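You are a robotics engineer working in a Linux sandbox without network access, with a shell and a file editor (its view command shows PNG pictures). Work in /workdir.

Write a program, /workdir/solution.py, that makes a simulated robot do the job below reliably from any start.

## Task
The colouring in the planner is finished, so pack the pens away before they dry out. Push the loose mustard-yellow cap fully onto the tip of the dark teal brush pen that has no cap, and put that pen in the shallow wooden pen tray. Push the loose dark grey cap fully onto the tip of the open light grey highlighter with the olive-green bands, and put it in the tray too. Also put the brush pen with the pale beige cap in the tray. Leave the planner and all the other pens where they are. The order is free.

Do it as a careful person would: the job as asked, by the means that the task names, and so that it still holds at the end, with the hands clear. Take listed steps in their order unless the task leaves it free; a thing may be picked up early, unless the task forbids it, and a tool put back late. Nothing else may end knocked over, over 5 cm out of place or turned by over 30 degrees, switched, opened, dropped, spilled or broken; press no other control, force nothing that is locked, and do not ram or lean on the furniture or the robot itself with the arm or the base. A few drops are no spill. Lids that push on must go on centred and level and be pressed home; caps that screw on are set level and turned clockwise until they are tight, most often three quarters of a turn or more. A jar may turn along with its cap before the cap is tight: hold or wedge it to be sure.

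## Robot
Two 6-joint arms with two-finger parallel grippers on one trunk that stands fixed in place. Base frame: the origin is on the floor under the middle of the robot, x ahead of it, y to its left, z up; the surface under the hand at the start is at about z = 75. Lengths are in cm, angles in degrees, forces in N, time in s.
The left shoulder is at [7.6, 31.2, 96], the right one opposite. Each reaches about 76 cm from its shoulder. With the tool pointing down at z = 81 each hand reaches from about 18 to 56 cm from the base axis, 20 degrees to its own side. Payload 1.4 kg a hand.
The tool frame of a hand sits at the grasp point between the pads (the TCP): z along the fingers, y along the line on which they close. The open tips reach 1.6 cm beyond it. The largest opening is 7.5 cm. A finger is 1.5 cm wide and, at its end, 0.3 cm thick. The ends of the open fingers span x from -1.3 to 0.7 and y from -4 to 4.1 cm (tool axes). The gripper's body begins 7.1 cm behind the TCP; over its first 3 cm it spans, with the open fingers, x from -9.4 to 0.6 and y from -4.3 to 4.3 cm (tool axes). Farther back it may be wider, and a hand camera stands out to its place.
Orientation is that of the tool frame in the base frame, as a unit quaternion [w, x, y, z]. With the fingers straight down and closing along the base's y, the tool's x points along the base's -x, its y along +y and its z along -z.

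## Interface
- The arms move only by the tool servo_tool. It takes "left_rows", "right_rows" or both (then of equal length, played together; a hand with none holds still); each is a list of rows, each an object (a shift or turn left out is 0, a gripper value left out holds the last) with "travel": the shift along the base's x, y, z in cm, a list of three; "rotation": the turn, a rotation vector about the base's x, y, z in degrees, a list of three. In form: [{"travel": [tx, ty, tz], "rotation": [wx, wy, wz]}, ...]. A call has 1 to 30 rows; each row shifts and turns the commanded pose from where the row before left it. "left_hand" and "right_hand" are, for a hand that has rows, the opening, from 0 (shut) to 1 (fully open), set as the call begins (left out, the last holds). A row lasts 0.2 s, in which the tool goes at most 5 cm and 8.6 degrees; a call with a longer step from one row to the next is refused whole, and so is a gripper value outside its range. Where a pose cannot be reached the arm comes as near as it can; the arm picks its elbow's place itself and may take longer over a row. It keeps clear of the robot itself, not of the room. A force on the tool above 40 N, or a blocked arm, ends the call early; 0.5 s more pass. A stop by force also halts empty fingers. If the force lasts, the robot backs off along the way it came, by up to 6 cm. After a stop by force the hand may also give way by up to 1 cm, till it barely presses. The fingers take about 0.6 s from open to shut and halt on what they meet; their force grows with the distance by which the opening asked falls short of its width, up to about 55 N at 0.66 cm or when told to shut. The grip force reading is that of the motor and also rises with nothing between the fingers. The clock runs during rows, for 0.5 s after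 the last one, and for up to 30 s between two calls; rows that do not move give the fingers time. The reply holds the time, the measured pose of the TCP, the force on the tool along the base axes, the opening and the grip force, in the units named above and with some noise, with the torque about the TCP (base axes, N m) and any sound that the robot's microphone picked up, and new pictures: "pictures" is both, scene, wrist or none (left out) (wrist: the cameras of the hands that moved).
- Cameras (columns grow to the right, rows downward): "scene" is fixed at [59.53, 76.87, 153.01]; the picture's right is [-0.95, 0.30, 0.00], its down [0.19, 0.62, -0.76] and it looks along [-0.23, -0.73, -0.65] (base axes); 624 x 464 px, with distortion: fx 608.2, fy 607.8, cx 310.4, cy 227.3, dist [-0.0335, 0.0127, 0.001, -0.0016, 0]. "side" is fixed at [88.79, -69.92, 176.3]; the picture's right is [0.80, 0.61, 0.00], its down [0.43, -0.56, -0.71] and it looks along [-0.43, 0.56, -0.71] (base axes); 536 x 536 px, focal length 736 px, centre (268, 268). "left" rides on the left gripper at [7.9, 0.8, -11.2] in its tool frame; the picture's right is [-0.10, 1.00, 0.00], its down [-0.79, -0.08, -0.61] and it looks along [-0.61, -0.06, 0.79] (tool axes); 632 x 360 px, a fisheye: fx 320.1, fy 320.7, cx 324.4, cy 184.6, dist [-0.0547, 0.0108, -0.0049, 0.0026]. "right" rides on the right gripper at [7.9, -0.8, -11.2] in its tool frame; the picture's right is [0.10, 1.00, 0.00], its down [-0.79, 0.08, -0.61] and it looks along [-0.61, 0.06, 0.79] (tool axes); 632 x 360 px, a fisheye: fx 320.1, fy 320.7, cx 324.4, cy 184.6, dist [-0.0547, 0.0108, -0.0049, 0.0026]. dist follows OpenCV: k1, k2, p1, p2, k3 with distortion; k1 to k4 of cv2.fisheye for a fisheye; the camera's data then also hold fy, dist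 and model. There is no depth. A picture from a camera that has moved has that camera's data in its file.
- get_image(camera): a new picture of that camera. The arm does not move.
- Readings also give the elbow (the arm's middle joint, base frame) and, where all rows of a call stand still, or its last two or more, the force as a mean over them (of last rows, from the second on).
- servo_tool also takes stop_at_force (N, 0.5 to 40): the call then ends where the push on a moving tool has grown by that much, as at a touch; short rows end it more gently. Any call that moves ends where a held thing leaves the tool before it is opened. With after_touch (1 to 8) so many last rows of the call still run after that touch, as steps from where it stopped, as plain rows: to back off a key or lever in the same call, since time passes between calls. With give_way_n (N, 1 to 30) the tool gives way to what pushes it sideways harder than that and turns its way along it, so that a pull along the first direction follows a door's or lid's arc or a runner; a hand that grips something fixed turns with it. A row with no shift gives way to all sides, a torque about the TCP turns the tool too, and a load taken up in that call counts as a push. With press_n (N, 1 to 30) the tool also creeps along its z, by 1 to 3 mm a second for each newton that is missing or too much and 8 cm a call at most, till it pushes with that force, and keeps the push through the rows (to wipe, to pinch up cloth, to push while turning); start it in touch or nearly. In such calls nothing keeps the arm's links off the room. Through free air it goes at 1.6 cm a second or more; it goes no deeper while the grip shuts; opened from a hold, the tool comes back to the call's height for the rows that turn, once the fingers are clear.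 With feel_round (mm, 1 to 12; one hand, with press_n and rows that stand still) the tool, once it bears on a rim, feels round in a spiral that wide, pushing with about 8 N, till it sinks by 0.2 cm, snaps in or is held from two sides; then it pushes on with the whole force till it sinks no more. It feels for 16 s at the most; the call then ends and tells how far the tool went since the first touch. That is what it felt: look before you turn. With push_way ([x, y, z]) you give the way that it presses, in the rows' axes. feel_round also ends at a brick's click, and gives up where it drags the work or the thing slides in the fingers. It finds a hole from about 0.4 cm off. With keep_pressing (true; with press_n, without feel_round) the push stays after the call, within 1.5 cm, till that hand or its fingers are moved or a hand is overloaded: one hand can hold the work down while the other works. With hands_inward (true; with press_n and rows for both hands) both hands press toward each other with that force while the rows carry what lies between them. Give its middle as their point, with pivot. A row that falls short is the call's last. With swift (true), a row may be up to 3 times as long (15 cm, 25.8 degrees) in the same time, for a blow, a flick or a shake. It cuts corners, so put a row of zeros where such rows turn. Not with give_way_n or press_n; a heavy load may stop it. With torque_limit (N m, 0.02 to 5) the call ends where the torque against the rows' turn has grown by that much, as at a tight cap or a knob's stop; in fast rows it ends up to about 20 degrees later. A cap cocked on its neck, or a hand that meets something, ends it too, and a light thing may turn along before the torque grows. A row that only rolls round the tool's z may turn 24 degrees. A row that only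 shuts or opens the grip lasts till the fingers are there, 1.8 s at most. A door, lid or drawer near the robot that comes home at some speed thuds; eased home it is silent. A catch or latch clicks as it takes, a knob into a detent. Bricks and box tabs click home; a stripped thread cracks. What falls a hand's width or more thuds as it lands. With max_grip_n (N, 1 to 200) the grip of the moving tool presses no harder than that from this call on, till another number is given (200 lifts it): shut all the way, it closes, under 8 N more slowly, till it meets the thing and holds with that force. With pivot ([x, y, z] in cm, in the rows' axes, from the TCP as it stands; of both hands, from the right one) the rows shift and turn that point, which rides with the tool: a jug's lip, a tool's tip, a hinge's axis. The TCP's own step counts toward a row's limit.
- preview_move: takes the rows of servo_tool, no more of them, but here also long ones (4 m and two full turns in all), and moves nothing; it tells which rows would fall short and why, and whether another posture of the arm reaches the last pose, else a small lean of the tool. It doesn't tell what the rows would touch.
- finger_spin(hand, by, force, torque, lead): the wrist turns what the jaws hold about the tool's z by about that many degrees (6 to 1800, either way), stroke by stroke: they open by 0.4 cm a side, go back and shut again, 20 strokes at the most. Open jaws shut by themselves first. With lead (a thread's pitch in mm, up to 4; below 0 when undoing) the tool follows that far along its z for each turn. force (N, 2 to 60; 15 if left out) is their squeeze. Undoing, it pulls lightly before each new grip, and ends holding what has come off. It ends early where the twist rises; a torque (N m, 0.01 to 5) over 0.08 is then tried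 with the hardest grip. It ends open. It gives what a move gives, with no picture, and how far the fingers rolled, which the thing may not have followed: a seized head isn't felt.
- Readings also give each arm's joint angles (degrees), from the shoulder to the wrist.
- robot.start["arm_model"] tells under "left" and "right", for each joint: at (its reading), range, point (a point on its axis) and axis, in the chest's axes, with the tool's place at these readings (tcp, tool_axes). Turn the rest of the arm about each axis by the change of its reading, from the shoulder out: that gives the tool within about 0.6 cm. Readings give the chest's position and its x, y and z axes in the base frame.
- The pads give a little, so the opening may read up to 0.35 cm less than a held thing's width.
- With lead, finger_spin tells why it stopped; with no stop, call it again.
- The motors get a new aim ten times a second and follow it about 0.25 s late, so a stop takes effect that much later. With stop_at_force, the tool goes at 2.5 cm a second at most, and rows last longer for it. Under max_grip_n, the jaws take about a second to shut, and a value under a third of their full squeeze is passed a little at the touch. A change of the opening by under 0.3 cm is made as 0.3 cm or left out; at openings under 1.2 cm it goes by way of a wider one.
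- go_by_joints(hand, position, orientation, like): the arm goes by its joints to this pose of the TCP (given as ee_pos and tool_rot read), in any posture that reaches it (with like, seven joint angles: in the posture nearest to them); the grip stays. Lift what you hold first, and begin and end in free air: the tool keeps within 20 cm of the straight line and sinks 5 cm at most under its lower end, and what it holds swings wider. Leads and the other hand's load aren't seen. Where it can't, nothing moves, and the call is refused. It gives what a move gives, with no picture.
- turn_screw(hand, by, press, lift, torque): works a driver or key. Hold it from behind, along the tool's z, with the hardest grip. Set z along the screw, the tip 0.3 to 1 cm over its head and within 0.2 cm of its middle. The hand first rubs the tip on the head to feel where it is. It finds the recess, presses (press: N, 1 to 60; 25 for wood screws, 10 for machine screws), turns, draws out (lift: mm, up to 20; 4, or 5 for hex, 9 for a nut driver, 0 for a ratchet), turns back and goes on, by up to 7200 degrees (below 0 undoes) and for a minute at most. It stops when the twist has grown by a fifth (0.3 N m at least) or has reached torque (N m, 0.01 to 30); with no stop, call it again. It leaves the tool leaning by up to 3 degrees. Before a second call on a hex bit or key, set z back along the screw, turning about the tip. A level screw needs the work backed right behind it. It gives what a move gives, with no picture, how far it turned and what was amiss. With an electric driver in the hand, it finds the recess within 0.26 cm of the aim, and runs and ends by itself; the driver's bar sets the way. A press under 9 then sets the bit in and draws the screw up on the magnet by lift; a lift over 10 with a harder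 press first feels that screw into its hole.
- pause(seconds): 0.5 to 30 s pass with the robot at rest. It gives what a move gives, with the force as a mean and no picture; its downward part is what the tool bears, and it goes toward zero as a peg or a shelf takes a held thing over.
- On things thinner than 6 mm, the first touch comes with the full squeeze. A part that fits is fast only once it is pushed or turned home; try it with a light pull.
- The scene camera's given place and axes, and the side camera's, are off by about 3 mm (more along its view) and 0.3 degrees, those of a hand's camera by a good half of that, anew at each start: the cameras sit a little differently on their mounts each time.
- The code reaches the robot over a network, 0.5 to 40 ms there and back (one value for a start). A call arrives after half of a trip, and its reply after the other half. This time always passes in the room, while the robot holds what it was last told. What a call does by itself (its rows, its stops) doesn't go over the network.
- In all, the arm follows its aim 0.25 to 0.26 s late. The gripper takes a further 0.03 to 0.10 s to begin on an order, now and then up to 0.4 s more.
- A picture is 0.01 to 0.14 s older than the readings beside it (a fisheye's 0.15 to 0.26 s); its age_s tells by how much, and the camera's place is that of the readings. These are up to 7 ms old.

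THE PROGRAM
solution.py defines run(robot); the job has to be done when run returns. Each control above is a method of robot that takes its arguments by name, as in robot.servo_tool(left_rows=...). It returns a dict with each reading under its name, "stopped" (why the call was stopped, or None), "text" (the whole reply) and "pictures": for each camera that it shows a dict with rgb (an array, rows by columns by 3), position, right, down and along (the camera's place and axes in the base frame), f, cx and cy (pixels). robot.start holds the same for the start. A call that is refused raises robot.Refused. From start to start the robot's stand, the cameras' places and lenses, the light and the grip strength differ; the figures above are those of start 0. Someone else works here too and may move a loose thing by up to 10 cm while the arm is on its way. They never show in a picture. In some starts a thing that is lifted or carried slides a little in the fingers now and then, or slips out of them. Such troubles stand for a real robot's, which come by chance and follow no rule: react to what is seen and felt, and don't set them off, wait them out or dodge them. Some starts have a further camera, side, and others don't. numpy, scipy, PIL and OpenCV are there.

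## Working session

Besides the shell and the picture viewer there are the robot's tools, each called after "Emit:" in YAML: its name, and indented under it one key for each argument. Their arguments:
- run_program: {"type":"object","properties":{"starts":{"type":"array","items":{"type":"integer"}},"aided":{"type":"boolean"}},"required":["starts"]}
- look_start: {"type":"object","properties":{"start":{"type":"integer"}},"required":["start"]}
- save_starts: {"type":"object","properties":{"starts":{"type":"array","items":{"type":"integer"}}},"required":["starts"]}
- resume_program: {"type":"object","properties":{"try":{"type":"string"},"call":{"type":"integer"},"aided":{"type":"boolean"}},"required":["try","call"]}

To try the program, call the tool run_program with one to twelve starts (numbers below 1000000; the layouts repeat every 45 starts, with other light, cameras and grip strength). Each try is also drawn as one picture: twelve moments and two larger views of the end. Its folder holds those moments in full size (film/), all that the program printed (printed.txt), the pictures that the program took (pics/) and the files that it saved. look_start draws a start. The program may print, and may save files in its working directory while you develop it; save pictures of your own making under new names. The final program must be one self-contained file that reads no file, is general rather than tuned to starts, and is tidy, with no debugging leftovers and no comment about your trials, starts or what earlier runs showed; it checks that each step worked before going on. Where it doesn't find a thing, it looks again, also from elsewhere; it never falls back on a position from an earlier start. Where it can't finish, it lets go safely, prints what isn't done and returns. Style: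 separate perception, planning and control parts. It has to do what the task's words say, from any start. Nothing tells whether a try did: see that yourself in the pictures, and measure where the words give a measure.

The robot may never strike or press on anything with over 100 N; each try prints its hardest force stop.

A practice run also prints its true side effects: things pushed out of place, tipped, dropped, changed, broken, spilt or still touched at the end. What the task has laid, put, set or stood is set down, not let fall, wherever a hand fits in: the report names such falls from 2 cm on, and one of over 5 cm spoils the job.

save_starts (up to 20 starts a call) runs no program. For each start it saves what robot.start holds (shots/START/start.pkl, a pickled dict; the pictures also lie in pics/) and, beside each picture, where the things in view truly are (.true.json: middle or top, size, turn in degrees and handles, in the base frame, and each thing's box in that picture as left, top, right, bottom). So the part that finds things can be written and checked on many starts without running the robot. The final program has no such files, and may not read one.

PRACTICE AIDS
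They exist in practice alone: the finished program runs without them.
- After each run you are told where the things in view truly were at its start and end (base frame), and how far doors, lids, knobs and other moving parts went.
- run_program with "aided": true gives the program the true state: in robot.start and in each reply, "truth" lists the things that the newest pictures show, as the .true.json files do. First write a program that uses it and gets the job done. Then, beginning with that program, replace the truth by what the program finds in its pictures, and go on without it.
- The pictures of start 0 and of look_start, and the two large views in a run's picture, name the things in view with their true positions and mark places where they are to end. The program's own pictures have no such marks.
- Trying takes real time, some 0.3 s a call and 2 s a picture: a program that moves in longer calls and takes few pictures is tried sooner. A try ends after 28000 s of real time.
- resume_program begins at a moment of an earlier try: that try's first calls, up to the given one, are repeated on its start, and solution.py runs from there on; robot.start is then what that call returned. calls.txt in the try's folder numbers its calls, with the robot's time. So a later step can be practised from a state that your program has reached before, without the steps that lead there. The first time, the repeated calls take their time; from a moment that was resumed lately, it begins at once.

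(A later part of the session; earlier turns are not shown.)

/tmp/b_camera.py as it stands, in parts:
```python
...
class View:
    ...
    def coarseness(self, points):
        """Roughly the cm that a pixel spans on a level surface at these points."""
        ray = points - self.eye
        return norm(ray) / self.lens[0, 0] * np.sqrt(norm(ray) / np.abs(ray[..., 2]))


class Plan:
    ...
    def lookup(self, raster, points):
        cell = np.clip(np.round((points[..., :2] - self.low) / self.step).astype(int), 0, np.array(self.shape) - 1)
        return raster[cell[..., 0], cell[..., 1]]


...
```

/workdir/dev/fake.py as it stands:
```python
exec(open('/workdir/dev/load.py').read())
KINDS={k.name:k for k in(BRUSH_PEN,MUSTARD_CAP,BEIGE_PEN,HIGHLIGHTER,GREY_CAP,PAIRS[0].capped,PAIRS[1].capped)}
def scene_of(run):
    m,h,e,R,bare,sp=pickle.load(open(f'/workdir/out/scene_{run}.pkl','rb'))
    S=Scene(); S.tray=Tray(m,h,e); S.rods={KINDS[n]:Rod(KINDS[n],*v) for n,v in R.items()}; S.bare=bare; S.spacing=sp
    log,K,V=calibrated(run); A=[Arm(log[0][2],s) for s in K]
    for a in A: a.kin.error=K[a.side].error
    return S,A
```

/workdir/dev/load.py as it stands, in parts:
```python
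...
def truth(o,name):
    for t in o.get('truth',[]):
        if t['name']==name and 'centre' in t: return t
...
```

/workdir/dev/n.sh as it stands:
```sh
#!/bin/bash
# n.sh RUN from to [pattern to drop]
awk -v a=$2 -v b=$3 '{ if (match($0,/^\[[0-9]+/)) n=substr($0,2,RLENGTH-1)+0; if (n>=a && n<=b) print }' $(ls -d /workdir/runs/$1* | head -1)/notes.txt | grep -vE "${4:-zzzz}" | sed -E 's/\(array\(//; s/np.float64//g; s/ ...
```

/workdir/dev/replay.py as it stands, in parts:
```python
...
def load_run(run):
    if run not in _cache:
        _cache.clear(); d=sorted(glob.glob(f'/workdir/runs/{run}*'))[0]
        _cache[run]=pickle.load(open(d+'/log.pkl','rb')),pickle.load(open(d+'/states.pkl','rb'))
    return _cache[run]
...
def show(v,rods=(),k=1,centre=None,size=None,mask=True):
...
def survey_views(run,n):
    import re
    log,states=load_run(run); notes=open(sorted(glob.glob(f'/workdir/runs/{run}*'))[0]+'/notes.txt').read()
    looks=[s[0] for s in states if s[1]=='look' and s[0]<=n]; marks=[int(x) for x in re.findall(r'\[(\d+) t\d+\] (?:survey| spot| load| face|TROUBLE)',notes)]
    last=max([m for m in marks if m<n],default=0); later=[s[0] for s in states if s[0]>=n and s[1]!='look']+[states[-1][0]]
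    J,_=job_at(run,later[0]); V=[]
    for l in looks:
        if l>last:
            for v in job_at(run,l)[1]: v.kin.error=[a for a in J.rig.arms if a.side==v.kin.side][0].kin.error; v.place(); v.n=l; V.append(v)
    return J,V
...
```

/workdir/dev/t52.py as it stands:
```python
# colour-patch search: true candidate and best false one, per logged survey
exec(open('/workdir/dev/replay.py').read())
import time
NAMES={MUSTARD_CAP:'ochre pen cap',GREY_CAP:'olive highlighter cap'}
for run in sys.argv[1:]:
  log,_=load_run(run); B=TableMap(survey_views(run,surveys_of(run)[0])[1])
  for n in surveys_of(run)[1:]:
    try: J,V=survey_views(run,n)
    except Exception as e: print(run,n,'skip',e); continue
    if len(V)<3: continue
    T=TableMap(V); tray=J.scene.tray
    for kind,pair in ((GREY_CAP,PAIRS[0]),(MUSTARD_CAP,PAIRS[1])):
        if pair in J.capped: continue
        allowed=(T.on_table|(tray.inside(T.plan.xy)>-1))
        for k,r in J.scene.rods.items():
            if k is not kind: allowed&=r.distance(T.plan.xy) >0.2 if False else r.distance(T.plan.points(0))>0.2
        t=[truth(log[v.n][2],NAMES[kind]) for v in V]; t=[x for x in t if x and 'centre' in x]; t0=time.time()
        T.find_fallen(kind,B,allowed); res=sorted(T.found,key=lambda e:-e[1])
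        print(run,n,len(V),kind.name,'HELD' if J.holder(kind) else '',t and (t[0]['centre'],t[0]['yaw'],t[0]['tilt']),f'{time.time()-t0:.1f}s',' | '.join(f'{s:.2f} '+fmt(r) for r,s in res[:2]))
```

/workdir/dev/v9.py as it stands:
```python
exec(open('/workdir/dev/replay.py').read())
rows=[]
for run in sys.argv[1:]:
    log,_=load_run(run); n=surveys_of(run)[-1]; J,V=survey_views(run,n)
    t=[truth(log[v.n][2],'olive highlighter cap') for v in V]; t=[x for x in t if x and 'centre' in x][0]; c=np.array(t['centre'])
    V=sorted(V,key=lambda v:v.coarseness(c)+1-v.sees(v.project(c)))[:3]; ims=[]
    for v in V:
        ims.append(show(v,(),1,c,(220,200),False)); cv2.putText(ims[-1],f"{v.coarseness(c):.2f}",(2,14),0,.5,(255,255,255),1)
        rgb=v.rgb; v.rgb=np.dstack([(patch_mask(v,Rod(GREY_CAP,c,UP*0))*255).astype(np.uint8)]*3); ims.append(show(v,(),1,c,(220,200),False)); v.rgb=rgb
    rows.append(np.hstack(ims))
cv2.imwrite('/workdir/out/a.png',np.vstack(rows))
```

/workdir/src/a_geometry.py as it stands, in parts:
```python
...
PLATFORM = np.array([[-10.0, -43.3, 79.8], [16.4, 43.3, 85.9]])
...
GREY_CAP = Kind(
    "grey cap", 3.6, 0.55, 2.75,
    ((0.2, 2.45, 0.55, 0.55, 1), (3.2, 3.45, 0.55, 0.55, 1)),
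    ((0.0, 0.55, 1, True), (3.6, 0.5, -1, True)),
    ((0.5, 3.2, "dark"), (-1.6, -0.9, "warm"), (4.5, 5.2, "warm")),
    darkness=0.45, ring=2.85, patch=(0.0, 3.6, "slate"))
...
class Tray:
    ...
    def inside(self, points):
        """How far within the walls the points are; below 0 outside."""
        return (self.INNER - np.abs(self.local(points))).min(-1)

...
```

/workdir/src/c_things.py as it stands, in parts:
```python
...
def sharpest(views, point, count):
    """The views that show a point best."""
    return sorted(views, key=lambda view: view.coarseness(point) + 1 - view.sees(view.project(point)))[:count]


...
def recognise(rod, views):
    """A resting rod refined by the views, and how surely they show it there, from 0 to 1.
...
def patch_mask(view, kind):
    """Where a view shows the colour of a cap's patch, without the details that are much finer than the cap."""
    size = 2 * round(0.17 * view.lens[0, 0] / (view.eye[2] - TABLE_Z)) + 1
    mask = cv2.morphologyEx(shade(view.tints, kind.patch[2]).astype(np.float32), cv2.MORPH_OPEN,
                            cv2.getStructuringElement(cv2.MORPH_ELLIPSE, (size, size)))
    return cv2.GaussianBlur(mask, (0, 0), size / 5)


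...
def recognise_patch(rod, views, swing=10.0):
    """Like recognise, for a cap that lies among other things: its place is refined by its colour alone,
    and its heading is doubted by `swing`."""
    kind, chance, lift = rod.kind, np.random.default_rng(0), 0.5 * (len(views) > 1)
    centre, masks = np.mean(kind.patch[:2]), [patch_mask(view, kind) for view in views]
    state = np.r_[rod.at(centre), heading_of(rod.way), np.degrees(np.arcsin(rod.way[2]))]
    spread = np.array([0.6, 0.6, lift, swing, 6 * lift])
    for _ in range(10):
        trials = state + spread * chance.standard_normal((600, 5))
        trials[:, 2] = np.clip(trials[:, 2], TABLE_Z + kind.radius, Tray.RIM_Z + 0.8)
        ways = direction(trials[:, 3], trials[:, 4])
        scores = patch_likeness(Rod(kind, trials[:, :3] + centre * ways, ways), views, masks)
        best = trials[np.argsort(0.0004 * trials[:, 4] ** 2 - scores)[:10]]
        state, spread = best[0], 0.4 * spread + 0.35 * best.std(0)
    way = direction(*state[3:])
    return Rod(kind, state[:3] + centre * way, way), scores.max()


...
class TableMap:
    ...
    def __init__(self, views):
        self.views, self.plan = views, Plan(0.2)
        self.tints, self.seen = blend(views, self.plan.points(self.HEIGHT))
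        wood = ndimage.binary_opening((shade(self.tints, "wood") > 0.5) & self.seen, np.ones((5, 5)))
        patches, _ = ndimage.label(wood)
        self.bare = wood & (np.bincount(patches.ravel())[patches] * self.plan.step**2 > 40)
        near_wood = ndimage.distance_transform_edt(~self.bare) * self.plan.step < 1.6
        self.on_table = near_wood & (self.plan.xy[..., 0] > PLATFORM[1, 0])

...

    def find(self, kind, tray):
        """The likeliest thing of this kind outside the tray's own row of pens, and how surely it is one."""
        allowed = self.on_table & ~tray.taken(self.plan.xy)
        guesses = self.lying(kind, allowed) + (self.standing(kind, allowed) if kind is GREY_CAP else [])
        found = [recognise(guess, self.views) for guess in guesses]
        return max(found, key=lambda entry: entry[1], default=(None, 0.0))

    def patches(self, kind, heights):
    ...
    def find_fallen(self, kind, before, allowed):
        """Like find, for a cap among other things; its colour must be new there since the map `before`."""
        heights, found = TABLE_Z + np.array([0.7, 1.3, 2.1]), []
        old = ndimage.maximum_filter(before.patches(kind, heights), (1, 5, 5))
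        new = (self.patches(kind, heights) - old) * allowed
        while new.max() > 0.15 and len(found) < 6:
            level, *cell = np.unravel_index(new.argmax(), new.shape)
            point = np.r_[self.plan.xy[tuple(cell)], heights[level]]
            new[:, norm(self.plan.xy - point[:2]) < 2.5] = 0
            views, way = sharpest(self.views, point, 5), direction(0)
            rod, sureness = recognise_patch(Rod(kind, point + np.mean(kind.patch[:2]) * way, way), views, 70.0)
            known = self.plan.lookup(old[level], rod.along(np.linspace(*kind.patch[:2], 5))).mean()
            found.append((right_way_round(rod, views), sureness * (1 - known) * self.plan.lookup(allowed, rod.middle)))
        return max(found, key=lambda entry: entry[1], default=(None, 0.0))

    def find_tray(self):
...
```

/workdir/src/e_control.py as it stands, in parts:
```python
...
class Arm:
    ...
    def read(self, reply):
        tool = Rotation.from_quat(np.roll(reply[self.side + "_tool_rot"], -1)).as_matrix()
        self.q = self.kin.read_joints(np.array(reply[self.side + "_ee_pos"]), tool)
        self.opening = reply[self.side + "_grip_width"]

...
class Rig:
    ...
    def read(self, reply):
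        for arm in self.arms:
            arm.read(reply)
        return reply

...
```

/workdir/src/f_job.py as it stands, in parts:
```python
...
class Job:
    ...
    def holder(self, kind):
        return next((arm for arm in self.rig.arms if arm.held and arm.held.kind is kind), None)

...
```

Emit:
run_program:
  starts: [0,1,2,3]
  aided: true

```text
start 0: the program ran to its end; ended at 671 s after 272 calls; force stops 0; side effects: none; picture: runs/021_start0/film.png
truly, at the start (base frame, cm): ochre brush pen middle [54.0, 21.0, 75.5], turned -90.0 degrees; pen tray top [38.0, 0.0, 75.5], turned -90.0 degrees; olive highlighter middle [38.8, -23.0, 75.5], turned -90.0 degrees; sand brush pen middle [62.4, 16.0, 75.5], turned -114.0 degrees; brick brush pen middle [37.5, -1.7, 76.0], turned -90.0 degrees; mist brush pen middle [37.7, 0.3, 76.0], turned -90.0 degrees; cocoa brush pen middle [37.6, 2.4, 76.0], turned -90.0 degrees; pen tray middle [38.0, 0.0, 75.8], turned -90.0 degrees; sky brush pen middle [37.5, 4.4, 76.0], turned -90.0 degrees; plum brush pen middle [37.7, 6.5, 76.0], turned -90.0 degrees; coral brush pen middle [37.6, 8.5, 76.0], turned -90.0 degrees; brick pen cap middle [45.0, -1.7, 76.1], turned -90.0 degrees; mist pen cap middle [45.2, 0.3, 76.1], turned -90.0 degrees; moss brush pen middle [37.5, 10.6, 76.0], turned -90.0 degrees; cocoa pen cap middle [45.1, 2.4, 76.1], turned -90.0 degrees; swatch card middle [56.0, 45.0, 75.0], its own corners [[51.6, 49.7, 75.0], [53.1, 39.3, 75.0], [60.4, 40.3, 75.0], [58.9, 50.7, 75.0]], 100% lying open
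truly, at the end (base frame, cm): ochre brush pen middle [54.0, 21.0, 75.5], turned -90.0 degrees; pen tray top [37.9, -0.1, 75.5], turned -90.0 degrees; olive highlighter middle [38.8, -23.0, 75.5], turned -90.0 degrees; sand brush pen middle [62.4, 16.0, 75.5], turned -114.0 degrees; ochre pen cap middle [36.1, 19.7, 75.6], turned -170.0 degrees; moss brush pen middle [37.4, 10.5, 76.0], turned -90.0 degrees; coral brush pen middle [37.5, 8.5, 76.0], turned -90.0 degrees; moss pen cap middle [44.9, 10.5, 76.1], turned -90.0 degrees; plum brush pen middle [37.6, 6.5, 76.0], turned -89.0 degrees; coral pen cap middle [45.0, 8.5, 76.1], turned -90.0 degrees; sky brush pen middle [37.3, 4.8, 76.0], turned -87.0 degrees; plum pen cap middle [45.1, 6.6, 76.1], turned -89.0 degrees; cocoa brush pen middle [37.4, 3.6, 76.0], turned -89.0 degrees; sky pen cap middle [44.9, 5.2, 76.1], turned -87.0 degrees; cocoa pen cap middle [45.0, 3.8, 76.1], turned -89.0 degrees; olive highlighter cap middle [36.9, -38.0, 75.5], turned -70.0 degrees
truly, parts that move: label printer's power key slides from 0 (shut) to 2 (open) mm: -0 at the start, -0 to -0 on the way, -0 at the end; ink pad lid turns from 0 (shut) to 175 (open) degrees: -0 at the start, -0 to -0 on the way, -0 at the end; binder clip lever turns from 0 (shut) to 67 (open) degrees: 32.9 at the start, 32.9 to 32.9 on the way, 32.9 at the end
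[86 t223] RESULT grey cap ([37.9, 1.4, 76.2], -98.0, 91) jumbled GOT setbacks 0
[133 t341] RESULT grey cap ([37.6, -7.3, 76.0], -117.0, 91) jumbled GOT setbacks 0
[149 t382] RESULT grey cap ([31.7, -42.0, 80.0], -100.0, 90)  GOT setbacks 0
[216 t538] RESULT mustard cap ([51.4, 9.1, 75.6], 61.0, 91)  GOT setbacks 0
[260 t649] RESULT mustard cap ([40.5, 6.2, 77.1], 153.0, 91) jumbled GOT setbacks 0
[272 t671] end cpu 40

start 1: the program ran to its end; ended at 750 s after 306 calls; force stops 0; side effects: none; picture: runs/021_start1/film.png
truly, at the start (base frame, cm): ochre brush pen middle [49.0, 16.0, 75.5], turned -90.0 degrees; pen tray top [33.0, -5.0, 75.5], turned -90.0 degrees; olive highlighter middle [33.8, -28.0, 75.5], turned -90.0 degrees; sand brush pen middle [57.4, 11.0, 75.5], turned -114.0 degrees; olive highlighter cap middle [40.0, -35.9, 76.8], turned -90.0 degrees; brick brush pen middle [32.4, -6.7, 76.0], turned -90.0 degrees; brick pen cap middle [40.0, -6.7, 76.1], turned -90.0 degrees; mist brush pen middle [32.6, -4.7, 76.0], turned -90.0 degrees; pen tray middle [33.0, -5.0, 75.8], turned -90.0 degrees; mist pen cap middle [40.2, -4.7, 76.1], turned -90.0 degrees; cocoa brush pen middle [32.5, -2.6, 76.0], turned -90.0 degrees; cocoa pen cap middle [40.1, -2.6, 76.1], turned -90.0 degrees; bookmark ribbon middle [51.9, -13.9, 75.1], its own corners [[55.2, -13.4, 75.6], [55.0, -12.6, 75.6], [48.6, -14.4, 75.0], [48.9, -15.2, 75.0]], 100% lying open; sky brush pen middle [32.5, -0.6, 76.0], turned -90.0 degrees; sky pen cap middle [40.0, -0.6, 76.1], turned -90.0 degrees; plum brush pen middle [32.7, 1.5, 76.0], turned -90.0 degrees
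truly, at the end (base frame, cm): ochre brush pen middle [49.0, 16.0, 75.5], turned -90.0 degrees; pen tray top [33.0, -5.0, 75.5], turned -90.0 degrees; olive highlighter middle [33.8, -28.0, 75.5], turned -90.0 degrees; sand brush pen middle [57.4, 11.0, 75.5], turned -114.0 degrees; ochre pen cap middle [34.9, -12.0, 76.1], turned -89.0 degrees; brick brush pen middle [32.5, -7.0, 76.0], turned -92.0 degrees; mist brush pen middle [32.7, -5.8, 76.0], turned -90.0 degrees; pen tray middle [33.0, -5.0, 75.8], turned -90.0 degrees; brick pen cap middle [40.0, -7.3, 76.1], turned -92.0 degrees; mist pen cap middle [40.2, -5.8, 76.1], turned -90.0 degrees; cocoa brush pen middle [32.9, -1.0, 76.0], turned -94.0 degrees; cocoa pen cap middle [40.5, -1.5, 76.1], turned -94.0 degrees; sky brush pen middle [32.4, 0.2, 76.0], turned -92.0 degrees; sky pen cap middle [40.0, 0.0, 76.1], turned -92.0 degrees; plum brush pen middle [32.9, 1.4, 76.0], turned -90.0 degrees; plum pen cap middle [40.4, 1.4, 76.1], turned -90.0 degrees
truly, parts that move: binder clip lever turns from 0 (shut) to 67 (open) degrees: 32.9 at the start, 32.9 to 32.9 on the way, 32.9 at the end; ink pad lid turns from 0 (shut) to 175 (open) degrees: -0 at the start, -0 to -0 on the way, -0 at the end; binder clip lever turns from 0 (shut) to 68 (open) degrees: 31.4 at the start, 31.4 to 31.4 on the way, 31.4 at the end
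[82 t210] RESULT grey cap ([29.0, -3.7, 77.3], 126.0, 180) jumbled GOT setbacks 0
Trouble: the grey cap is not found.
[164 t416] RESULT grey cap ([36.8, -3.6, 76.4], -82.0, 101)  GOT setbacks 1
[179 t453] RESULT grey cap ([32.8, 42.2, 79.3], -79.0, 89)  GOT setbacks 0
[247 t611] RESULT mustard cap ([39.7, 0.3, 77.2], 135.0, 91) jumbled GOT setbacks 0
[294 t728] RESULT mustard cap ([34.2, -3.5, 76.1], -88.0, 91) jumbled GOT setbacks 0
[306 t750] end cpu 51

start 2: the program ran to its end; ended at 782 s after 322 calls; force stops 0; side effects: none; picture: runs/021_start2/film.png
truly, at the start (base frame, cm): ochre brush pen middle [44.0, 21.0, 75.5], turned -90.0 degrees; pen tray top [28.0, 0.0, 75.5], turned -90.0 degrees; olive highlighter middle [28.8, -23.0, 75.5], turned -90.0 degrees; sand brush pen middle [52.4, 16.0, 75.5], turned -114.0 degrees; brick brush pen middle [27.5, -1.7, 76.0], turned -90.0 degrees; brick pen cap middle [35.0, -1.7, 76.1], turned -90.0 degrees; mist brush pen middle [27.7, 0.3, 76.0], turned -90.0 degrees; mist pen cap middle [35.2, 0.3, 76.1], turned -90.0 degrees; pen tray middle [28.0, 0.0, 75.8], turned -90.0 degrees; moss pen cap middle [35.0, 10.6, 76.1], turned -90.0 degrees; moss brush pen middle [27.5, 10.6, 76.0], turned -90.0 degrees; coral pen cap middle [35.1, 8.5, 76.1], turned -90.0 degrees; cocoa brush pen middle [27.6, 2.4, 76.0], turned -90.0 degrees; cocoa pen cap middle [35.1, 2.4, 76.1], turned -90.0 degrees; coral brush pen middle [27.6, 8.5, 76.0], turned -90.0 degrees; plum pen cap middle [35.2, 6.5, 76.1], turned -90.0 degrees
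truly, at the end (base frame, cm): ochre brush pen middle [44.0, 21.0, 75.5], turned -90.0 degrees; pen tray top [27.9, 0.2, 75.5], turned -90.0 degrees; olive highlighter middle [28.8, -23.0, 75.5], turned -90.0 degrees; sand brush pen middle [52.4, 16.0, 75.5], turned -114.0 degrees; ochre pen cap middle [33.5, 38.9, 75.6], turned -90.0 degrees; swatch card middle [46.0, 45.0, 75.0], its own corners [[41.6, 49.7, 75.0], [43.1, 39.3, 75.0], [50.4, 40.3, 75.0], [48.9, 50.7, 75.0]], 100% lying open; olive highlighter cap middle [33.9, 16.5, 75.5], turned -89.0 degrees; eraser middle [43.0, -52.0, 75.6], turned -70.0 degrees; ink pad lid middle [59.9, 45.0, 76.4], turned to -0.0 degrees (shut 0.0, open 175.0); sepia ink pad middle [60.0, 45.0, 75.6], turned -90.0 degrees; moss pen cap middle [34.5, 11.5, 76.1], turned -89.0 degrees; moss brush pen middle [27.0, 11.5, 76.0], turned -89.0 degrees; shopping card middle [54.0, 63.0, 75.0], its own corners [[50.8, 68.5, 75.0], [49.9, 58.1, 75.0], [57.2, 57.4, 75.0], [58.2, 67.9, 75.0]], 100% lying open; rose brush pen middle [56.7, -31.7, 75.5], turned 154.0 degrees; coral brush pen middle [27.3, 7.7, 76.0], turned -98.0 degrees; coral pen cap middle [34.8, 6.6, 76.1], turned -98.0 degrees
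truly, parts that move: binder clip lever turns from 0 (shut) to 67 (open) degrees: 32.9 at the start, 32.9 to 32.9 on the way, 32.9 at the end; ink pad lid turns from 0 (shut) to 175 (open) degrees: -0 at the start, -0 to -0 on the way, -0 at the end; label printer's power key slides from 0 (shut) to 2 (open) mm: -0 at the start, -0 to -0 on the way, -0 at the end; binder clip lever turns from 0 (shut) to 68 (open) degrees: 31.4 at the start, 31.4 to 31.4 on the way, 31.4 at the end
[89 t231] RESULT grey cap ([22.0, 3.4, 76.0], -90.0, 91) jumbled GOT setbacks 0
[131 t336] RESULT grey cap ([18.9, -0.1, 77.0], -56.0, 93) jumbled GOT setbacks 0
[179 t454] RESULT grey cap ([31.0, 9.5, 76.2], -91.0, 90) jumbled GOT setbacks 0
[243 t598] RESULT mustard cap ([30.4, 0.3, 77.1], -51.0, 91) jumbled GOT setbacks 0
[287 t706] RESULT mustard cap ([36.5, 9.9, 76.8], 18.0, 108) jumbled GOT setbacks 0
Trouble: the left hand does not get down to its place.
[322 t782] end cpu 53

start 3: the program ran to its end; ended at 1033 s after 399 calls; force stops 0; side effects: none; picture: runs/021_start3/film.png
truly, at the start (base frame, cm): ochre brush pen middle [49.0, 21.0, 75.5], turned -90.0 degrees; pen tray top [33.0, 0.0, 75.5], turned -90.0 degrees; olive highlighter middle [33.8, -23.0, 75.5], turned -90.0 degrees; sand brush pen middle [57.4, 16.0, 75.5], turned -114.0 degrees; brick brush pen middle [32.5, -1.7, 76.0], turned -90.0 degrees; mist brush pen middle [32.7, 0.3, 76.0], turned -90.0 degrees; pen tray middle [33.0, 0.0, 75.8], turned -90.0 degrees; brick pen cap middle [40.0, -1.7, 76.1], turned -90.0 degrees; cocoa brush pen middle [32.6, 2.4, 76.0], turned -90.0 degrees; mist pen cap middle [40.2, 0.3, 76.1], turned -90.0 degrees; sky brush pen middle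 [32.5, 4.4, 76.0], turned -90.0 degrees; cocoa pen cap middle [40.1, 2.4, 76.1], turned -90.0 degrees; plum brush pen middle [32.7, 6.5, 76.0], turned -90.0 degrees; sky pen cap middle [40.0, 4.4, 76.1], turned -90.0 degrees; olive highlighter cap middle [40.0, -30.9, 76.8], turned -90.0 degrees; coral brush pen middle [32.6, 8.5, 76.0], turned -90.0 degrees
truly, at the end (base frame, cm): ochre brush pen middle [49.0, 21.0, 75.5], turned -90.0 degrees; pen tray top [33.1, 0.1, 75.5], turned -90.0 degrees; olive highlighter middle [33.8, -23.0, 75.5], turned -90.0 degrees; sand brush pen middle [57.4, 16.0, 75.5], turned -114.0 degrees; ochre pen cap middle [34.2, 18.0, 75.6], turned -111.0 degrees; moss brush pen middle [32.5, 10.7, 76.0], turned -90.0 degrees; coral brush pen middle [32.6, 8.6, 76.0], turned -90.0 degrees; moss pen cap middle [40.1, 10.7, 76.1], turned -90.0 degrees; plum brush pen middle [32.7, 6.6, 76.0], turned -90.0 degrees; coral pen cap middle [40.2, 8.6, 76.1], turned -90.0 degrees; sky brush pen middle [32.5, 4.5, 76.0], turned -90.0 degrees; plum pen cap middle [40.3, 6.5, 76.1], turned -90.0 degrees; cocoa brush pen middle [32.9, 3.1, 76.0], turned -91.0 degrees; sky pen cap middle [40.1, 4.5, 76.1], turned -90.0 degrees; olive highlighter cap middle [41.7, 3.3, 77.2], turned -18.0 degrees; cocoa pen cap middle [40.5, 2.9, 76.1], turned -91.0 degrees
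truly, parts that move: label printer's power key slides from 0 (shut) to 2 (open) mm: -0 at the start, -0 to -0 on the way, -0 at the end; print key slides from 0 (shut) to 2 (open) mm: -0 at the start, -0 to -0 on the way, -0 at the end; binder clip lever turns from 0 (shut) to 67 (open) degrees: 32.9 at the start, 32.9 to 32.9 on the way, 32.9 at the end; ink pad lid turns from 0 (shut) to 175 (open) degrees: -0 at the start, -0 to -0 on the way, -0 at the end; binder clip lever turns from 0 (shut) to 68 (open) degrees: 31.4 at the start, 31.4 to 31.4 on the way, 31.4 at the end
Trouble: the fingers have not closed on the grey cap alone.
[132 t343] RESULT grey cap ([33.5, 1.4, 76.4], 89.0, 92) jumbled GOT setbacks 1
Trouble: the grey cap is out of the left hand's reach there.
Trouble: the grey cap is not found.
Trouble: the grey cap is not found.
Trouble: the grey cap is not found.
[256 t669] RESULT grey cap ([41.8, 3.1, 77.2], -15.0, 91)  LOST setbacks 4
[344 t896] RESULT mustard cap ([41.6, -2.4, 76.8], -72.0, 108) jumbled GOT setbacks 0
[388 t1013] RESULT mustard cap ([32.5, 9.8, 77.1], -137.0, 91) jumbled GOT setbacks 0
[399 t1033] end cpu 84
```

```bash
cd /workdir; W=200 dev/n.sh 021_start3 75 260 'glide|open brush|beige|open high|mustard' | head -60; echo; W=200 dev/n.sh 021_start2 270 322 'glide|open brush|beige|open high' | head -30; echo;  W=200 dev/n.sh 021_start1 60 165 'glide|open brush|beige|open high|mustard' | head -40
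```

```text
[75 t192] survey Tray(middle=array([33.04, -0.01]), heading=(0.5152319700798891), edge=(-2.2000000000000353)) ['grey cap'] 
 grey cap mid [32.76 1.85 76.84] hd 55.8 rise -0.4
[75 t192] TAKE grey cap left back 1.8 way [1. 0. 0.]
[78 t210] patch grey cap mid [34.4 1.83 76.84] hd 37.8 rise -0.4 sure 0.42 moved [ 1.64 -0.01 0. ] T [33.5, 1.4, 76.4]), 89.0, 92)
[80 t214] patch grey cap mid [35.27 1.89 76.84] hd 40.3 rise -0.4 sure 0.43 moved [ 0.87 0.06 -0. ] T [33.5, 1.4, 76.4]), 89.0, 92)
[85 t223] TROUBLE the fingers have not closed on the grey cap alone
[116 t300] survey Tray(middle=array([33.08, 0. ]), heading=(0.6442827512413374), edge=(-2.2000000000000353)) ['grey cap'] 
 grey cap mid [33.72 1.15 76.43] hd 0.7 rise -0.5
[116 t300] TAKE grey cap left back 2.8 way [-1. -0. -0.]
[119 t318] patch grey cap mid [33.46 1.13 76.43] hd 0.2 rise -0.5 sure 0.96 moved [-0.25 -0.02 -0. ] T [33.6, 1.1, 76.1]), 89.0, 91)
[121 t321] patch grey cap mid [33.48 1.15 76.43] hd -0.5 rise -0.5 sure 0.96 moved [0.02 0.03 0. ] T [33.6, 1.1, 76.1]), 89.0, 91)
[121 t321] WEDGE
[126 t332] land 0.14
[129 t338] land 0.12
[132 t343] load grey cap mid [33.27 0.86 80.38] hd -0.7 rise 0.0 sup 0.00 [0.] 0 back 2.75>2.75 T [34.3, 0.7, 80.2]), 91.0, 91)
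[132 t343] width 0.98
[132 t343] RESULT grey cap ([33.5, 1.4, 76.4], 89.0, 92) jumbled GOT setbacks 1
[132 t343] DROP grey cap [41.5 3.03 0. ]
[166 t430] survey Tray(middle=array([33.1 , 0.09]), heading=(0.5939208770618565), edge=(-2.2000000000000353)) [] 
 grey cap mid [16.4 25.12 75.55] hd 90.3 rise 0.0
[166 t430] TAKE grey cap left back 1.6 way [ 0.84 0. -0.54]
[166 t430] TROUBLE the grey cap is out of the left hand's reach there
[196 t509] survey Tray(middle=array([33.11, 0. ]), heading=(0.6237848901586106), edge=(-2.2000000000000353)) [] 
[196 t509] TROUBLE the grey cap is not found
[226 t590] survey Tray(middle=array([33.18, 0. ]), heading=(0.25240857474305833), edge=(-2.2000000000000353)) [] 
[226 t590] TROUBLE the grey cap is not found
[256 t669] survey Tray(middle=array([33.1, 0. ]), heading=(0.57689601760244), edge=(-2.2000000000000353)) [] 
[256 t669] TROUBLE the grey cap is not found
[256 t669] RESULT grey cap ([41.8, 3.1, 77.2], -15.0, 91) LOST setbacks 4

[275 t673] survey Tray(middle=array([27.89, -0.2 ]), heading=(0.3853312797977988), edge=(-2.300000000000035)) ['mustard cap'] 
 grey cap mid [33.88 15.9 75.55] hd -179.1 rise -0.0 
 mustard cap mid [36.42 9.36 76.81] hd 64.6 rise 2.0
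[275 t673] TAKE mustard cap left back 2.4 way [1. 0. 0.]
[279 t692] patch mustard cap mid [36.36 9. 76.81] hd 66.5 rise 2.0 sure 0.78 moved [-0.07 -0.36 0. ] T [36.5, 9.9, 76.8]), 18.0, 108)
[281 t695] patch mustard cap mid [36.51 9.42 76.81] hd 67.1 rise 2.0 sure 0.77 moved [0.15 0.42 0. ] T [36.5, 9.9, 76.8]), 18.0, 108)
[287 t706] load mustard cap mid [36.73 9.43 81.52] hd 66.8 rise 2.0 sup 1.00 [1.] 2 back 2.40>2.41 T [36.7, 9.9, 81. ]), 11.0, 108)
[287 t706] width 1.17
[287 t706] RESULT mustard cap ([36.5, 9.9, 76.8], 18.0, 108) jumbled GOT setbacks 0
[287 t706] PUT left mustard cap mid [44. 12. 75.61] hd 80.0 rise 0.0
[289 t709] load mustard cap mid [43.95 12.13 80.14] hd 79.4 rise -0.1 sup 1.00 [1.] 2 back 2.41>2.39 T [43.9, 12.7, 79.7]), 21.0, 106)
[291 t712] load mustard cap mid [43.96 12.07 77.78] hd 79.7 rise -0.1 sup 1.00 [1.] 2 back 2.39>2.40 T [43.9, 12.6, 77.3]), 22.0, 106)
[294 t719] land 1.02
[294 t719] TROUBLE the left hand does not get down to its place
[310 t757] survey Tray(middle=array([27.79, -0.14]), heading=(0.1866141432564703), edge=(-2.300000000000035)) [] 
 grey cap mid [33.81 15.93 75.55] hd 179.7 rise -0.0
[310 t757] PUT left mustard cap mid [34. 38. 75.61] hd 180.0 rise 0.0
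[313 t766] load mustard cap mid [33.84 37.98 80.06] hd 179.8 rise -0.3 sup 1.00 [1.] 1 back 2.40>2.38 T [33.6, 38.7, 79.6]), 133.0, 107)
[316 t770] load mustard cap mid [34.21 38.09 77.9 ] hd 179.9 rise -0.3 sup 1.00 [0.8] 1 back 2.38>2.34 T [33.9, 38.7, 77.5]), 134.0, 107)
[318 t775] land 0.38
[322 t782] spot mustard cap mid [33.6 38.34 75.61] hd -179.0 rise 0.0 sure 1.00 moved [-0.4 0.34 -0. ] T [33.5, 38.9, 75.6]), -90.0, 91)
[322 t782] end cpu 53

[72 t181] survey Tray(middle=array([32.76, -4.9 ]), heading=(-0.47614161689367535), edge=(-2.300000000000035)) ['grey cap'] 
 grey cap mid [28.55 -3.59 77.22] hd 48.2 rise 1.8
[72 t181] TAKE grey cap right back 1.8 way [-1. -0. -0.]
[74 t195] patch grey cap mid [28.7 -3.49 77.22] hd 48.6 rise 1.8 sure 0.64 moved [ 0.15 0.1 -0. ] T [29. , -3.7, 77.3]), 126.0, 180)
[77 t200] patch grey cap mid [29.22 -2.88 77.22] hd 49.4 rise 1.8 sure 0.69 moved [0.52 0.61 0. ] T [29. , -3.7, 77.3]), 126.0, 180)
[82 t210] load grey cap mid [29.48 -2.51 81.58] hd 49.6 rise 1.7 sup 0.00 [0.] 1 back 1.80>2.04 T [29. , -3.6, 81.5]), 127.0, 180)
[82 t210] width 0.9
[82 t210] RESULT grey cap ([29.0, -3.7, 77.3], 126.0, 180) jumbled GOT setbacks 0
[82 t210] DROP grey cap [34.21 -3.71 0. ]
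[83 t214] MSG stopped in row 14 (right hand): the held thing left the tool; the commanded pose is now the measured one None ['stopped in row 14 (right hand): the held thing left the tool; the commande
[83 t214] TROUBLE a move was cut short: stopped in row 14 (right hand): the held thing left the tool; the commanded pose is now the measured one
[115 t290] survey Tray(middle=array([32.73, -4.81]), heading=(-0.4158988953672529), edge=(-2.300000000000035)) [] 
[115 t290] TROUBLE the grey cap is not found
[147 t373] survey Tray(middle=array([32.82, -4.91]), heading=(-0.6301740783551801), edge=(-2.300000000000035)) ['grey cap'] 
 grey cap mid [36.68 -3.47 76.74] hd -6.4 rise -0.3
[147 t373] TAKE grey cap left back 2.8 way [-1. -0. -0.]
[150 t389] patch grey cap mid [36.7 -3.53 76.74] hd 2.2 rise -0.3 sure 0.80 moved [ 0.02 -0.05 -0. ] T [36.8, -3.6, 76.4]), -82.0, 101)
[153 t393] patch grey cap mid [36.82 -3.41 76.74] hd -1.3 rise -0.3 sure 0.83 moved [ 0.12 0.11 -0. ] T [36.8, -3.6, 76.4]), -82.0, 101)
[153 t393] WEDGE
[158 t404] land 0.05
[161 t411] land 0.05
[164 t416] load grey cap mid [36.66 -3.67 80.23] hd -1.5 rise -0.1 sup 0.00 [0.] 0 back 2.75>2.75 T [38.1, -3.6, 80.1]), -92.0, 90)
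[164 t416] width 0.96
[164 t416] RESULT grey cap ([36.8, -3.6, 76.4], -82.0, 101) GOT setbacks 1
[164 t416] DROP grey cap [ 28.56 -16.93 0. ]
[164 t416] TROUBLE the left hand has no free way
```

```bash
cd /workdir; python3 dev/v9.py 021_start3 2>&1 | tail -1; cat > dev/v10.py <<'EOF'
exec(open('/workdir/dev/replay.py').read())
rows=[]
for a in sys.argv[1:]:
    run,n=a.split(':'); n=int(n)
    log,_=load_run(run); J,V=survey_views(run,n)
    t=[truth(log[v.n][2],'olive highlighter cap') for v in V]; t=[x for x in t if x and 'centre' in x][0]; c=np.array(t['centre'])
    V=sharpest(V,c,3); ims=[]
    for v in V:
        ims.append(show(v,(),2,c,(220,200),False)); cv2.putText(ims[-1],f"{v.coarseness(c):.2f}",(2,14),0,.5,(255,255,255),1)
        rgb=v.rgb; v.rgb=np.dstack([(patch_mask(v,GREY_CAP)*255).astype(np.uint8)]*3); ims.append(show(v,(),2,c,(220,200),False)); v.rgb=rgb
    rows.append(np.hstack(ims))
cv2.imwrite('/workdir/out/a.png',np.vstack(rows))
EOF
python3 dev/v10.py 021_start3:75 021_start3:166 021_start3:196 021_start3:226 021_start1:115
```

```text
AttributeError: 'Rod' object has no attribute 'patch'
```

View /workdir/out/a.png

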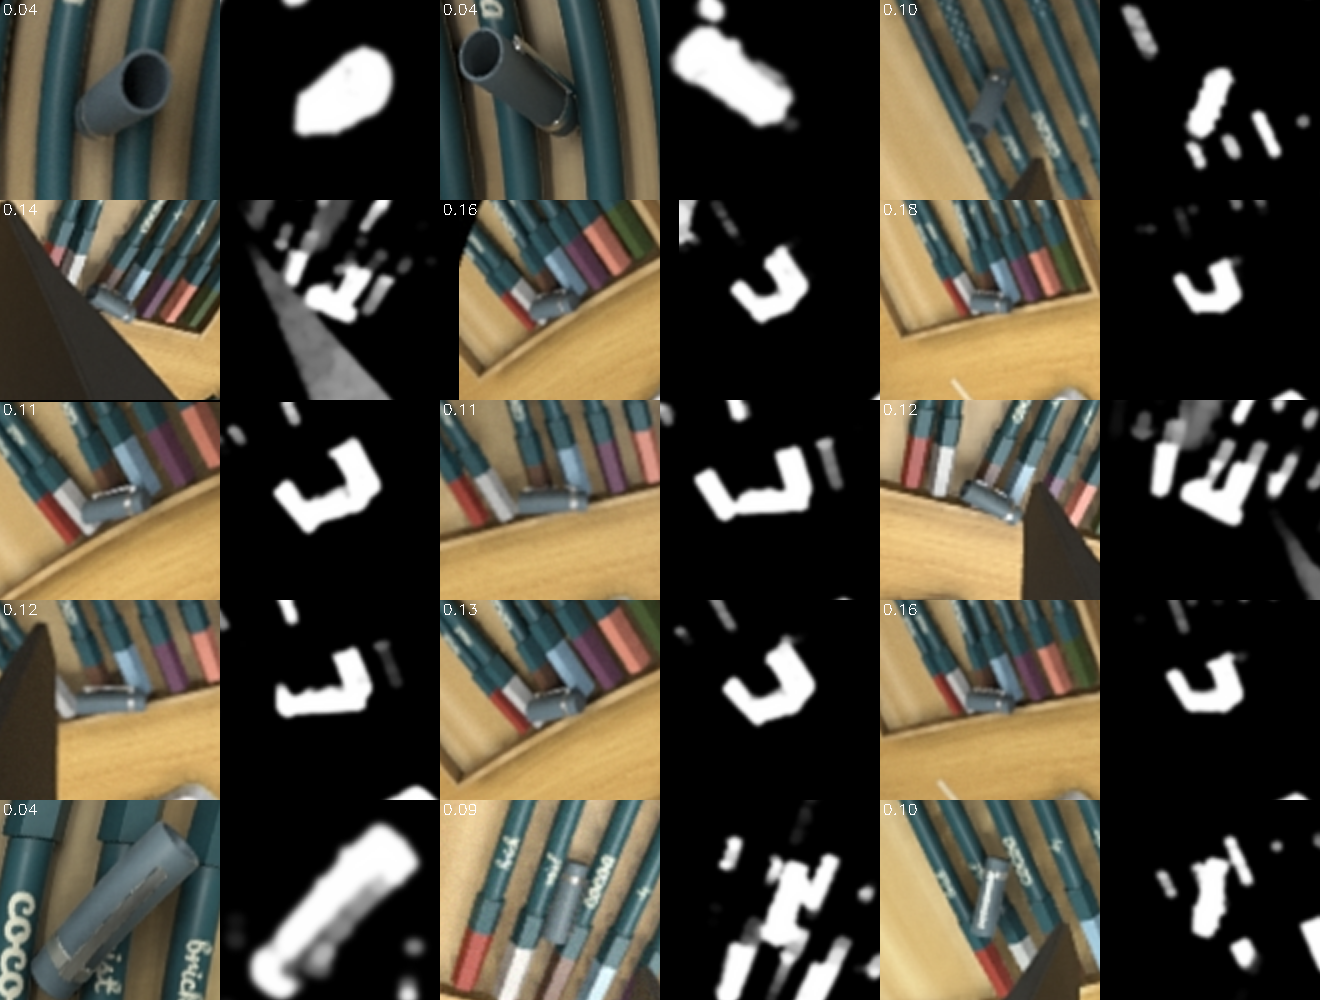

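```bash
cd /workdir; python3 - <<'EOF'
p='src/c_things.py'; s=open(p).read()
s=s.replace("(self.plan.xy[..., 0] > PLATFORM[1, 0])","(self.plan.xy[..., 0] > PLATFORM[1, 0] + 1.5)")
s=s.replace('''        found = [recognise(guess, self.views) for guess in guesses]
        return max(found, key=lambda entry: entry[1], default=(None, 0.0))
''','''        return self.surest([recognise(guess, self.views) for guess in guesses], allowed)
''')
s=s.replace('''sureness * (1 - known) * self.plan.lookup(allowed, rod.middle)))
        return max(found, key=lambda entry: entry[1], default=(None, 0.0))
''','''sureness * (1 - known)))
        return self.surest(found, allowed)
''')
s=s.replace('''    def find(self, kind, tray):''','''    def surest(self, found, allowed):
        found = [(rod, sureness) for rod, sureness in found if self.plan.lookup(allowed, rod.middle)]
        return max(found, key=lambda entry: entry[1], default=(None, 0.0))

    def find(self, kind, tray):''')
s=s.replace("swing, 6 * lift])","swing, 14 * lift])").replace("np.argsort(0.0004 * trials","np.argsort(0.0001 * trials")
open(p,'w').write(s)
p='dev/replay.py'; s=open(p).read()
s=s.replace("(?:survey| spot| load| face|TROUBLE)","(?:survey| spot| patch| load| face|TROUBLE)")
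open(p,'w').write(s)
p='dev/t52.py'; s=open(p).read()
s=s.replace("T.find_fallen(kind,B,allowed); res=sorted(T.found,key=lambda e:-e[1])","T.surest=lambda f,a:[e for e in f if T.plan.lookup(a,e[0].middle)]; res=sorted(T.find_fallen(kind,B,allowed),key=lambda e:-e[1])")
s=s.replace("        if pair in J.capped: continue\n","        if pair in J.capped or (run>'021' and (J.holder(kind) or (kind in J.scene.rods and tray.inside(J.scene.rods[kind].middle)<0))): continue\n")
open(p,'w').write(s)
EOF
(python3 dev/t52.py 021_start0 021_start1 020_start0 020_start1 020_start2 > out/t52a.txt 2>&1 &); python3 dev/t52.py 021_start2 021_start3 020_start3 020_start5 > out/t52b.txt 2>&1; sleep 10; cat out/t52a.txt out/t52b.txt | cut -c1-190
```

```text
021_start1 72 14 mustard cap  ([37.6, 23.0, 75.6], -90.0, 91) 2.6s 0.18 [72.2  32.67 77.39] hd -126 rise 8 | 0.17 [75.76 34.91 76.04] hd 55 rise -7
021_start1 115 14 mustard cap  ([37.6, 23.0, 75.6], -90.0, 91) 2.3s 0.14 [75.62 33.97 75.9 ] hd -127 rise 7 | 0.14 [72.64 34.7  76.6 ] hd -128 rise 12
021_start1 147 14 mustard cap  ([37.6, 23.0, 75.6], -90.0, 91) 2.3s 0.25 [38.93 -5.51 77.45] hd 170 rise 3 | 0.22 [74.53 35.48 75.56] hd 16 rise -4
021_start1 179 7 mustard cap  ([37.6, 23.0, 75.6], -90.0, 91) 1.4s 0.61 [37.49 22.77 75.94] hd 9 rise -8
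021_start1 235 14 mustard cap  ([39.7, 0.3, 77.2], 135.0, 91) 2.6s 0.82 [39.62  0.45 77.39] hd -131 rise 5 | 0.80 [39.62  0.46 77.4 ] hd -131 rise 7
021_start1 280 14 mustard cap  ([34.2, -3.5, 76.1], -88.0, 91) 2.9s 0.83 [33.92 -3.35 76.22] hd 2 rise -3 | 0.16 [72.61 33.94 77.31] hd 61 rise -6
020_start0 86 14 grey cap  ([36.3, 1.3, 76.2], 180.0, 91) 3.6s 0.56 [35.89  1.47 76.62] hd -178 rise -1 | 0.19 [40.9  -0.56 75.81] hd -6 rise 2
020_start0 86 14 mustard cap  ([37.4, 4.7, 77.1], -175.0, 91) 2.5s 0.79 [37.33  4.73 77.01] hd -91 rise 10 | 0.77 [37.41  4.65 76.81] hd -91 rise 12
020_start1 90 14 grey cap  ([25.0, -1.5, 76.0], -89.0, 91) 4.3s 0.82 [24.61 -1.36 76.36] hd -179 rise -7 | 0.15 [18.45 -0.44 77.37] hd -115 rise 8
020_start1 90 14 mustard cap  ([28.8, -1.3, 76.8], -100.0, 86) 3.0s 0.91 [28.61 -1.16 76.87] hd -9 rise -6 | 0.18 [73.38 34.01 77.  ] hd 51 rise -5
020_start2 88 14 grey cap  ([20.7, 2.2, 77.0], -126.0, 101) 3.3s 0.73 [20.64  1.84 77.18] hd 140 rise 10 | 0.70 [20.21  1.8  76.45] hd 138 rise 15
020_start2 88 14 mustard cap  ([32.3, 9.1, 77.2], -66.0, 92) 2.1s 0.94 [32.29  8.6  77.2 ] hd 25 rise -2 | 0.19 [69.94 38.62 75.88] hd -121 rise 14
021_start3 75 14 grey cap  ([32.4, 1.0, 77.8], 110.0, 160) 3.0s 0.65 [32.92  2.16 76.65] hd -120 rise 18 | 0.28 [18.05  0.94 76.68] hd -73 rise -0
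021_start3 116 14 grey cap  ([33.6, 1.1, 76.1], 89.0, 91) 2.7s 0.77 [33.72  1.15 76.44] hd 1 rise -1 | 0.04 [76.34 -3.55 76.13] hd 116 rise -1
021_start3 166 14 grey cap  ([41.8, 3.1, 77.2], -15.0, 91) 2.6s 0.26 [40.73  1.54 77.4 ] hd -174 rise 5 | 0.04 [ 73.44 -17.16  76.14] hd 125 rise 0
021_start3 196 14 grey cap  ([41.8, 3.1, 77.2], -15.0, 91) 2.6s 0.20 [35.26 -0.67 77.39] hd -90 rise -1 | 0.18 [42.12  3.17 76.71] hd -120 rise -5
021_start3 226 14 grey cap  ([41.8, 3.1, 77.2], -15.0, 91) 3.2s 0.28 [18.12  0.92 76.76] hd -70 rise 1 | 0.24 [18.37 -0.86 77.17] hd 102 rise 0
021_start3 256 14 grey cap  ([41.8, 3.1, 77.2], -15.0, 91) 3.6s 0.11 [41.22  4.57 76.36] hd -1 rise -3 | 0.10 [ 18.41 -46.48  77.4 ] hd 117 rise 2
021_start3 288 14 grey cap  ([41.8, 3.1, 77.2], -15.0, 91) 3.0s 0.24 [40.69  1.5  77.4 ] hd -171 rise 4 | 0.04 [61.6   9.63 75.78] hd -81 rise 4
021_start3 331 14 grey cap  ([41.8, 3.1, 77.2], -15.0, 91) 2.9s 0.18 [35.33 -0.69 77.4 ] hd -91 rise -3 | 0.18 [42.15  3.16 76.74] hd -117 rise -3
021_start3 377 14 grey cap  ([41.7, 3.3, 77.2], -18.0, 91) 3.3s 0.30 [18.36  0.8  77.02] hd -73 rise -0 | 0.26 [18.69 -1.02 77.4 ] hd -110 rise 9
020_start3 88 14 grey cap  ([29.6, 7.5, 76.1], 91.0, 91) 3.4s 0.61 [29.59  7.36 76.34] hd -179 rise -0 | 0.61 [29.53  7.35 76.33] hd -178 rise -2
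020_start3 88 14 mustard cap  ([32.8, 3.8, 77.1], -47.0, 91) 2.3s 0.74 [32.88  3.65 76.76] hd 42 rise -4 | 0.74 [32.9   3.64 76.81] hd 41 rise -0
020_start5 87 14 grey cap  ([28.2, 4.1, 77.0], 167.0, 90) 3.4s 0.63 [28.28  4.41 77.11] hd -104 rise -1 | 0.62 [28.27  4.42 77.11] hd -103 rise -0
020_start5 87 14 mustard cap  ([37.2, -0.4, 77.2], -60.0, 94) 2.5s 0.73 [37.27 -0.09 77.19] hd 38 rise -1 | 0.34 [36.25  0.29 76.  ] hd -152 rise -10
```

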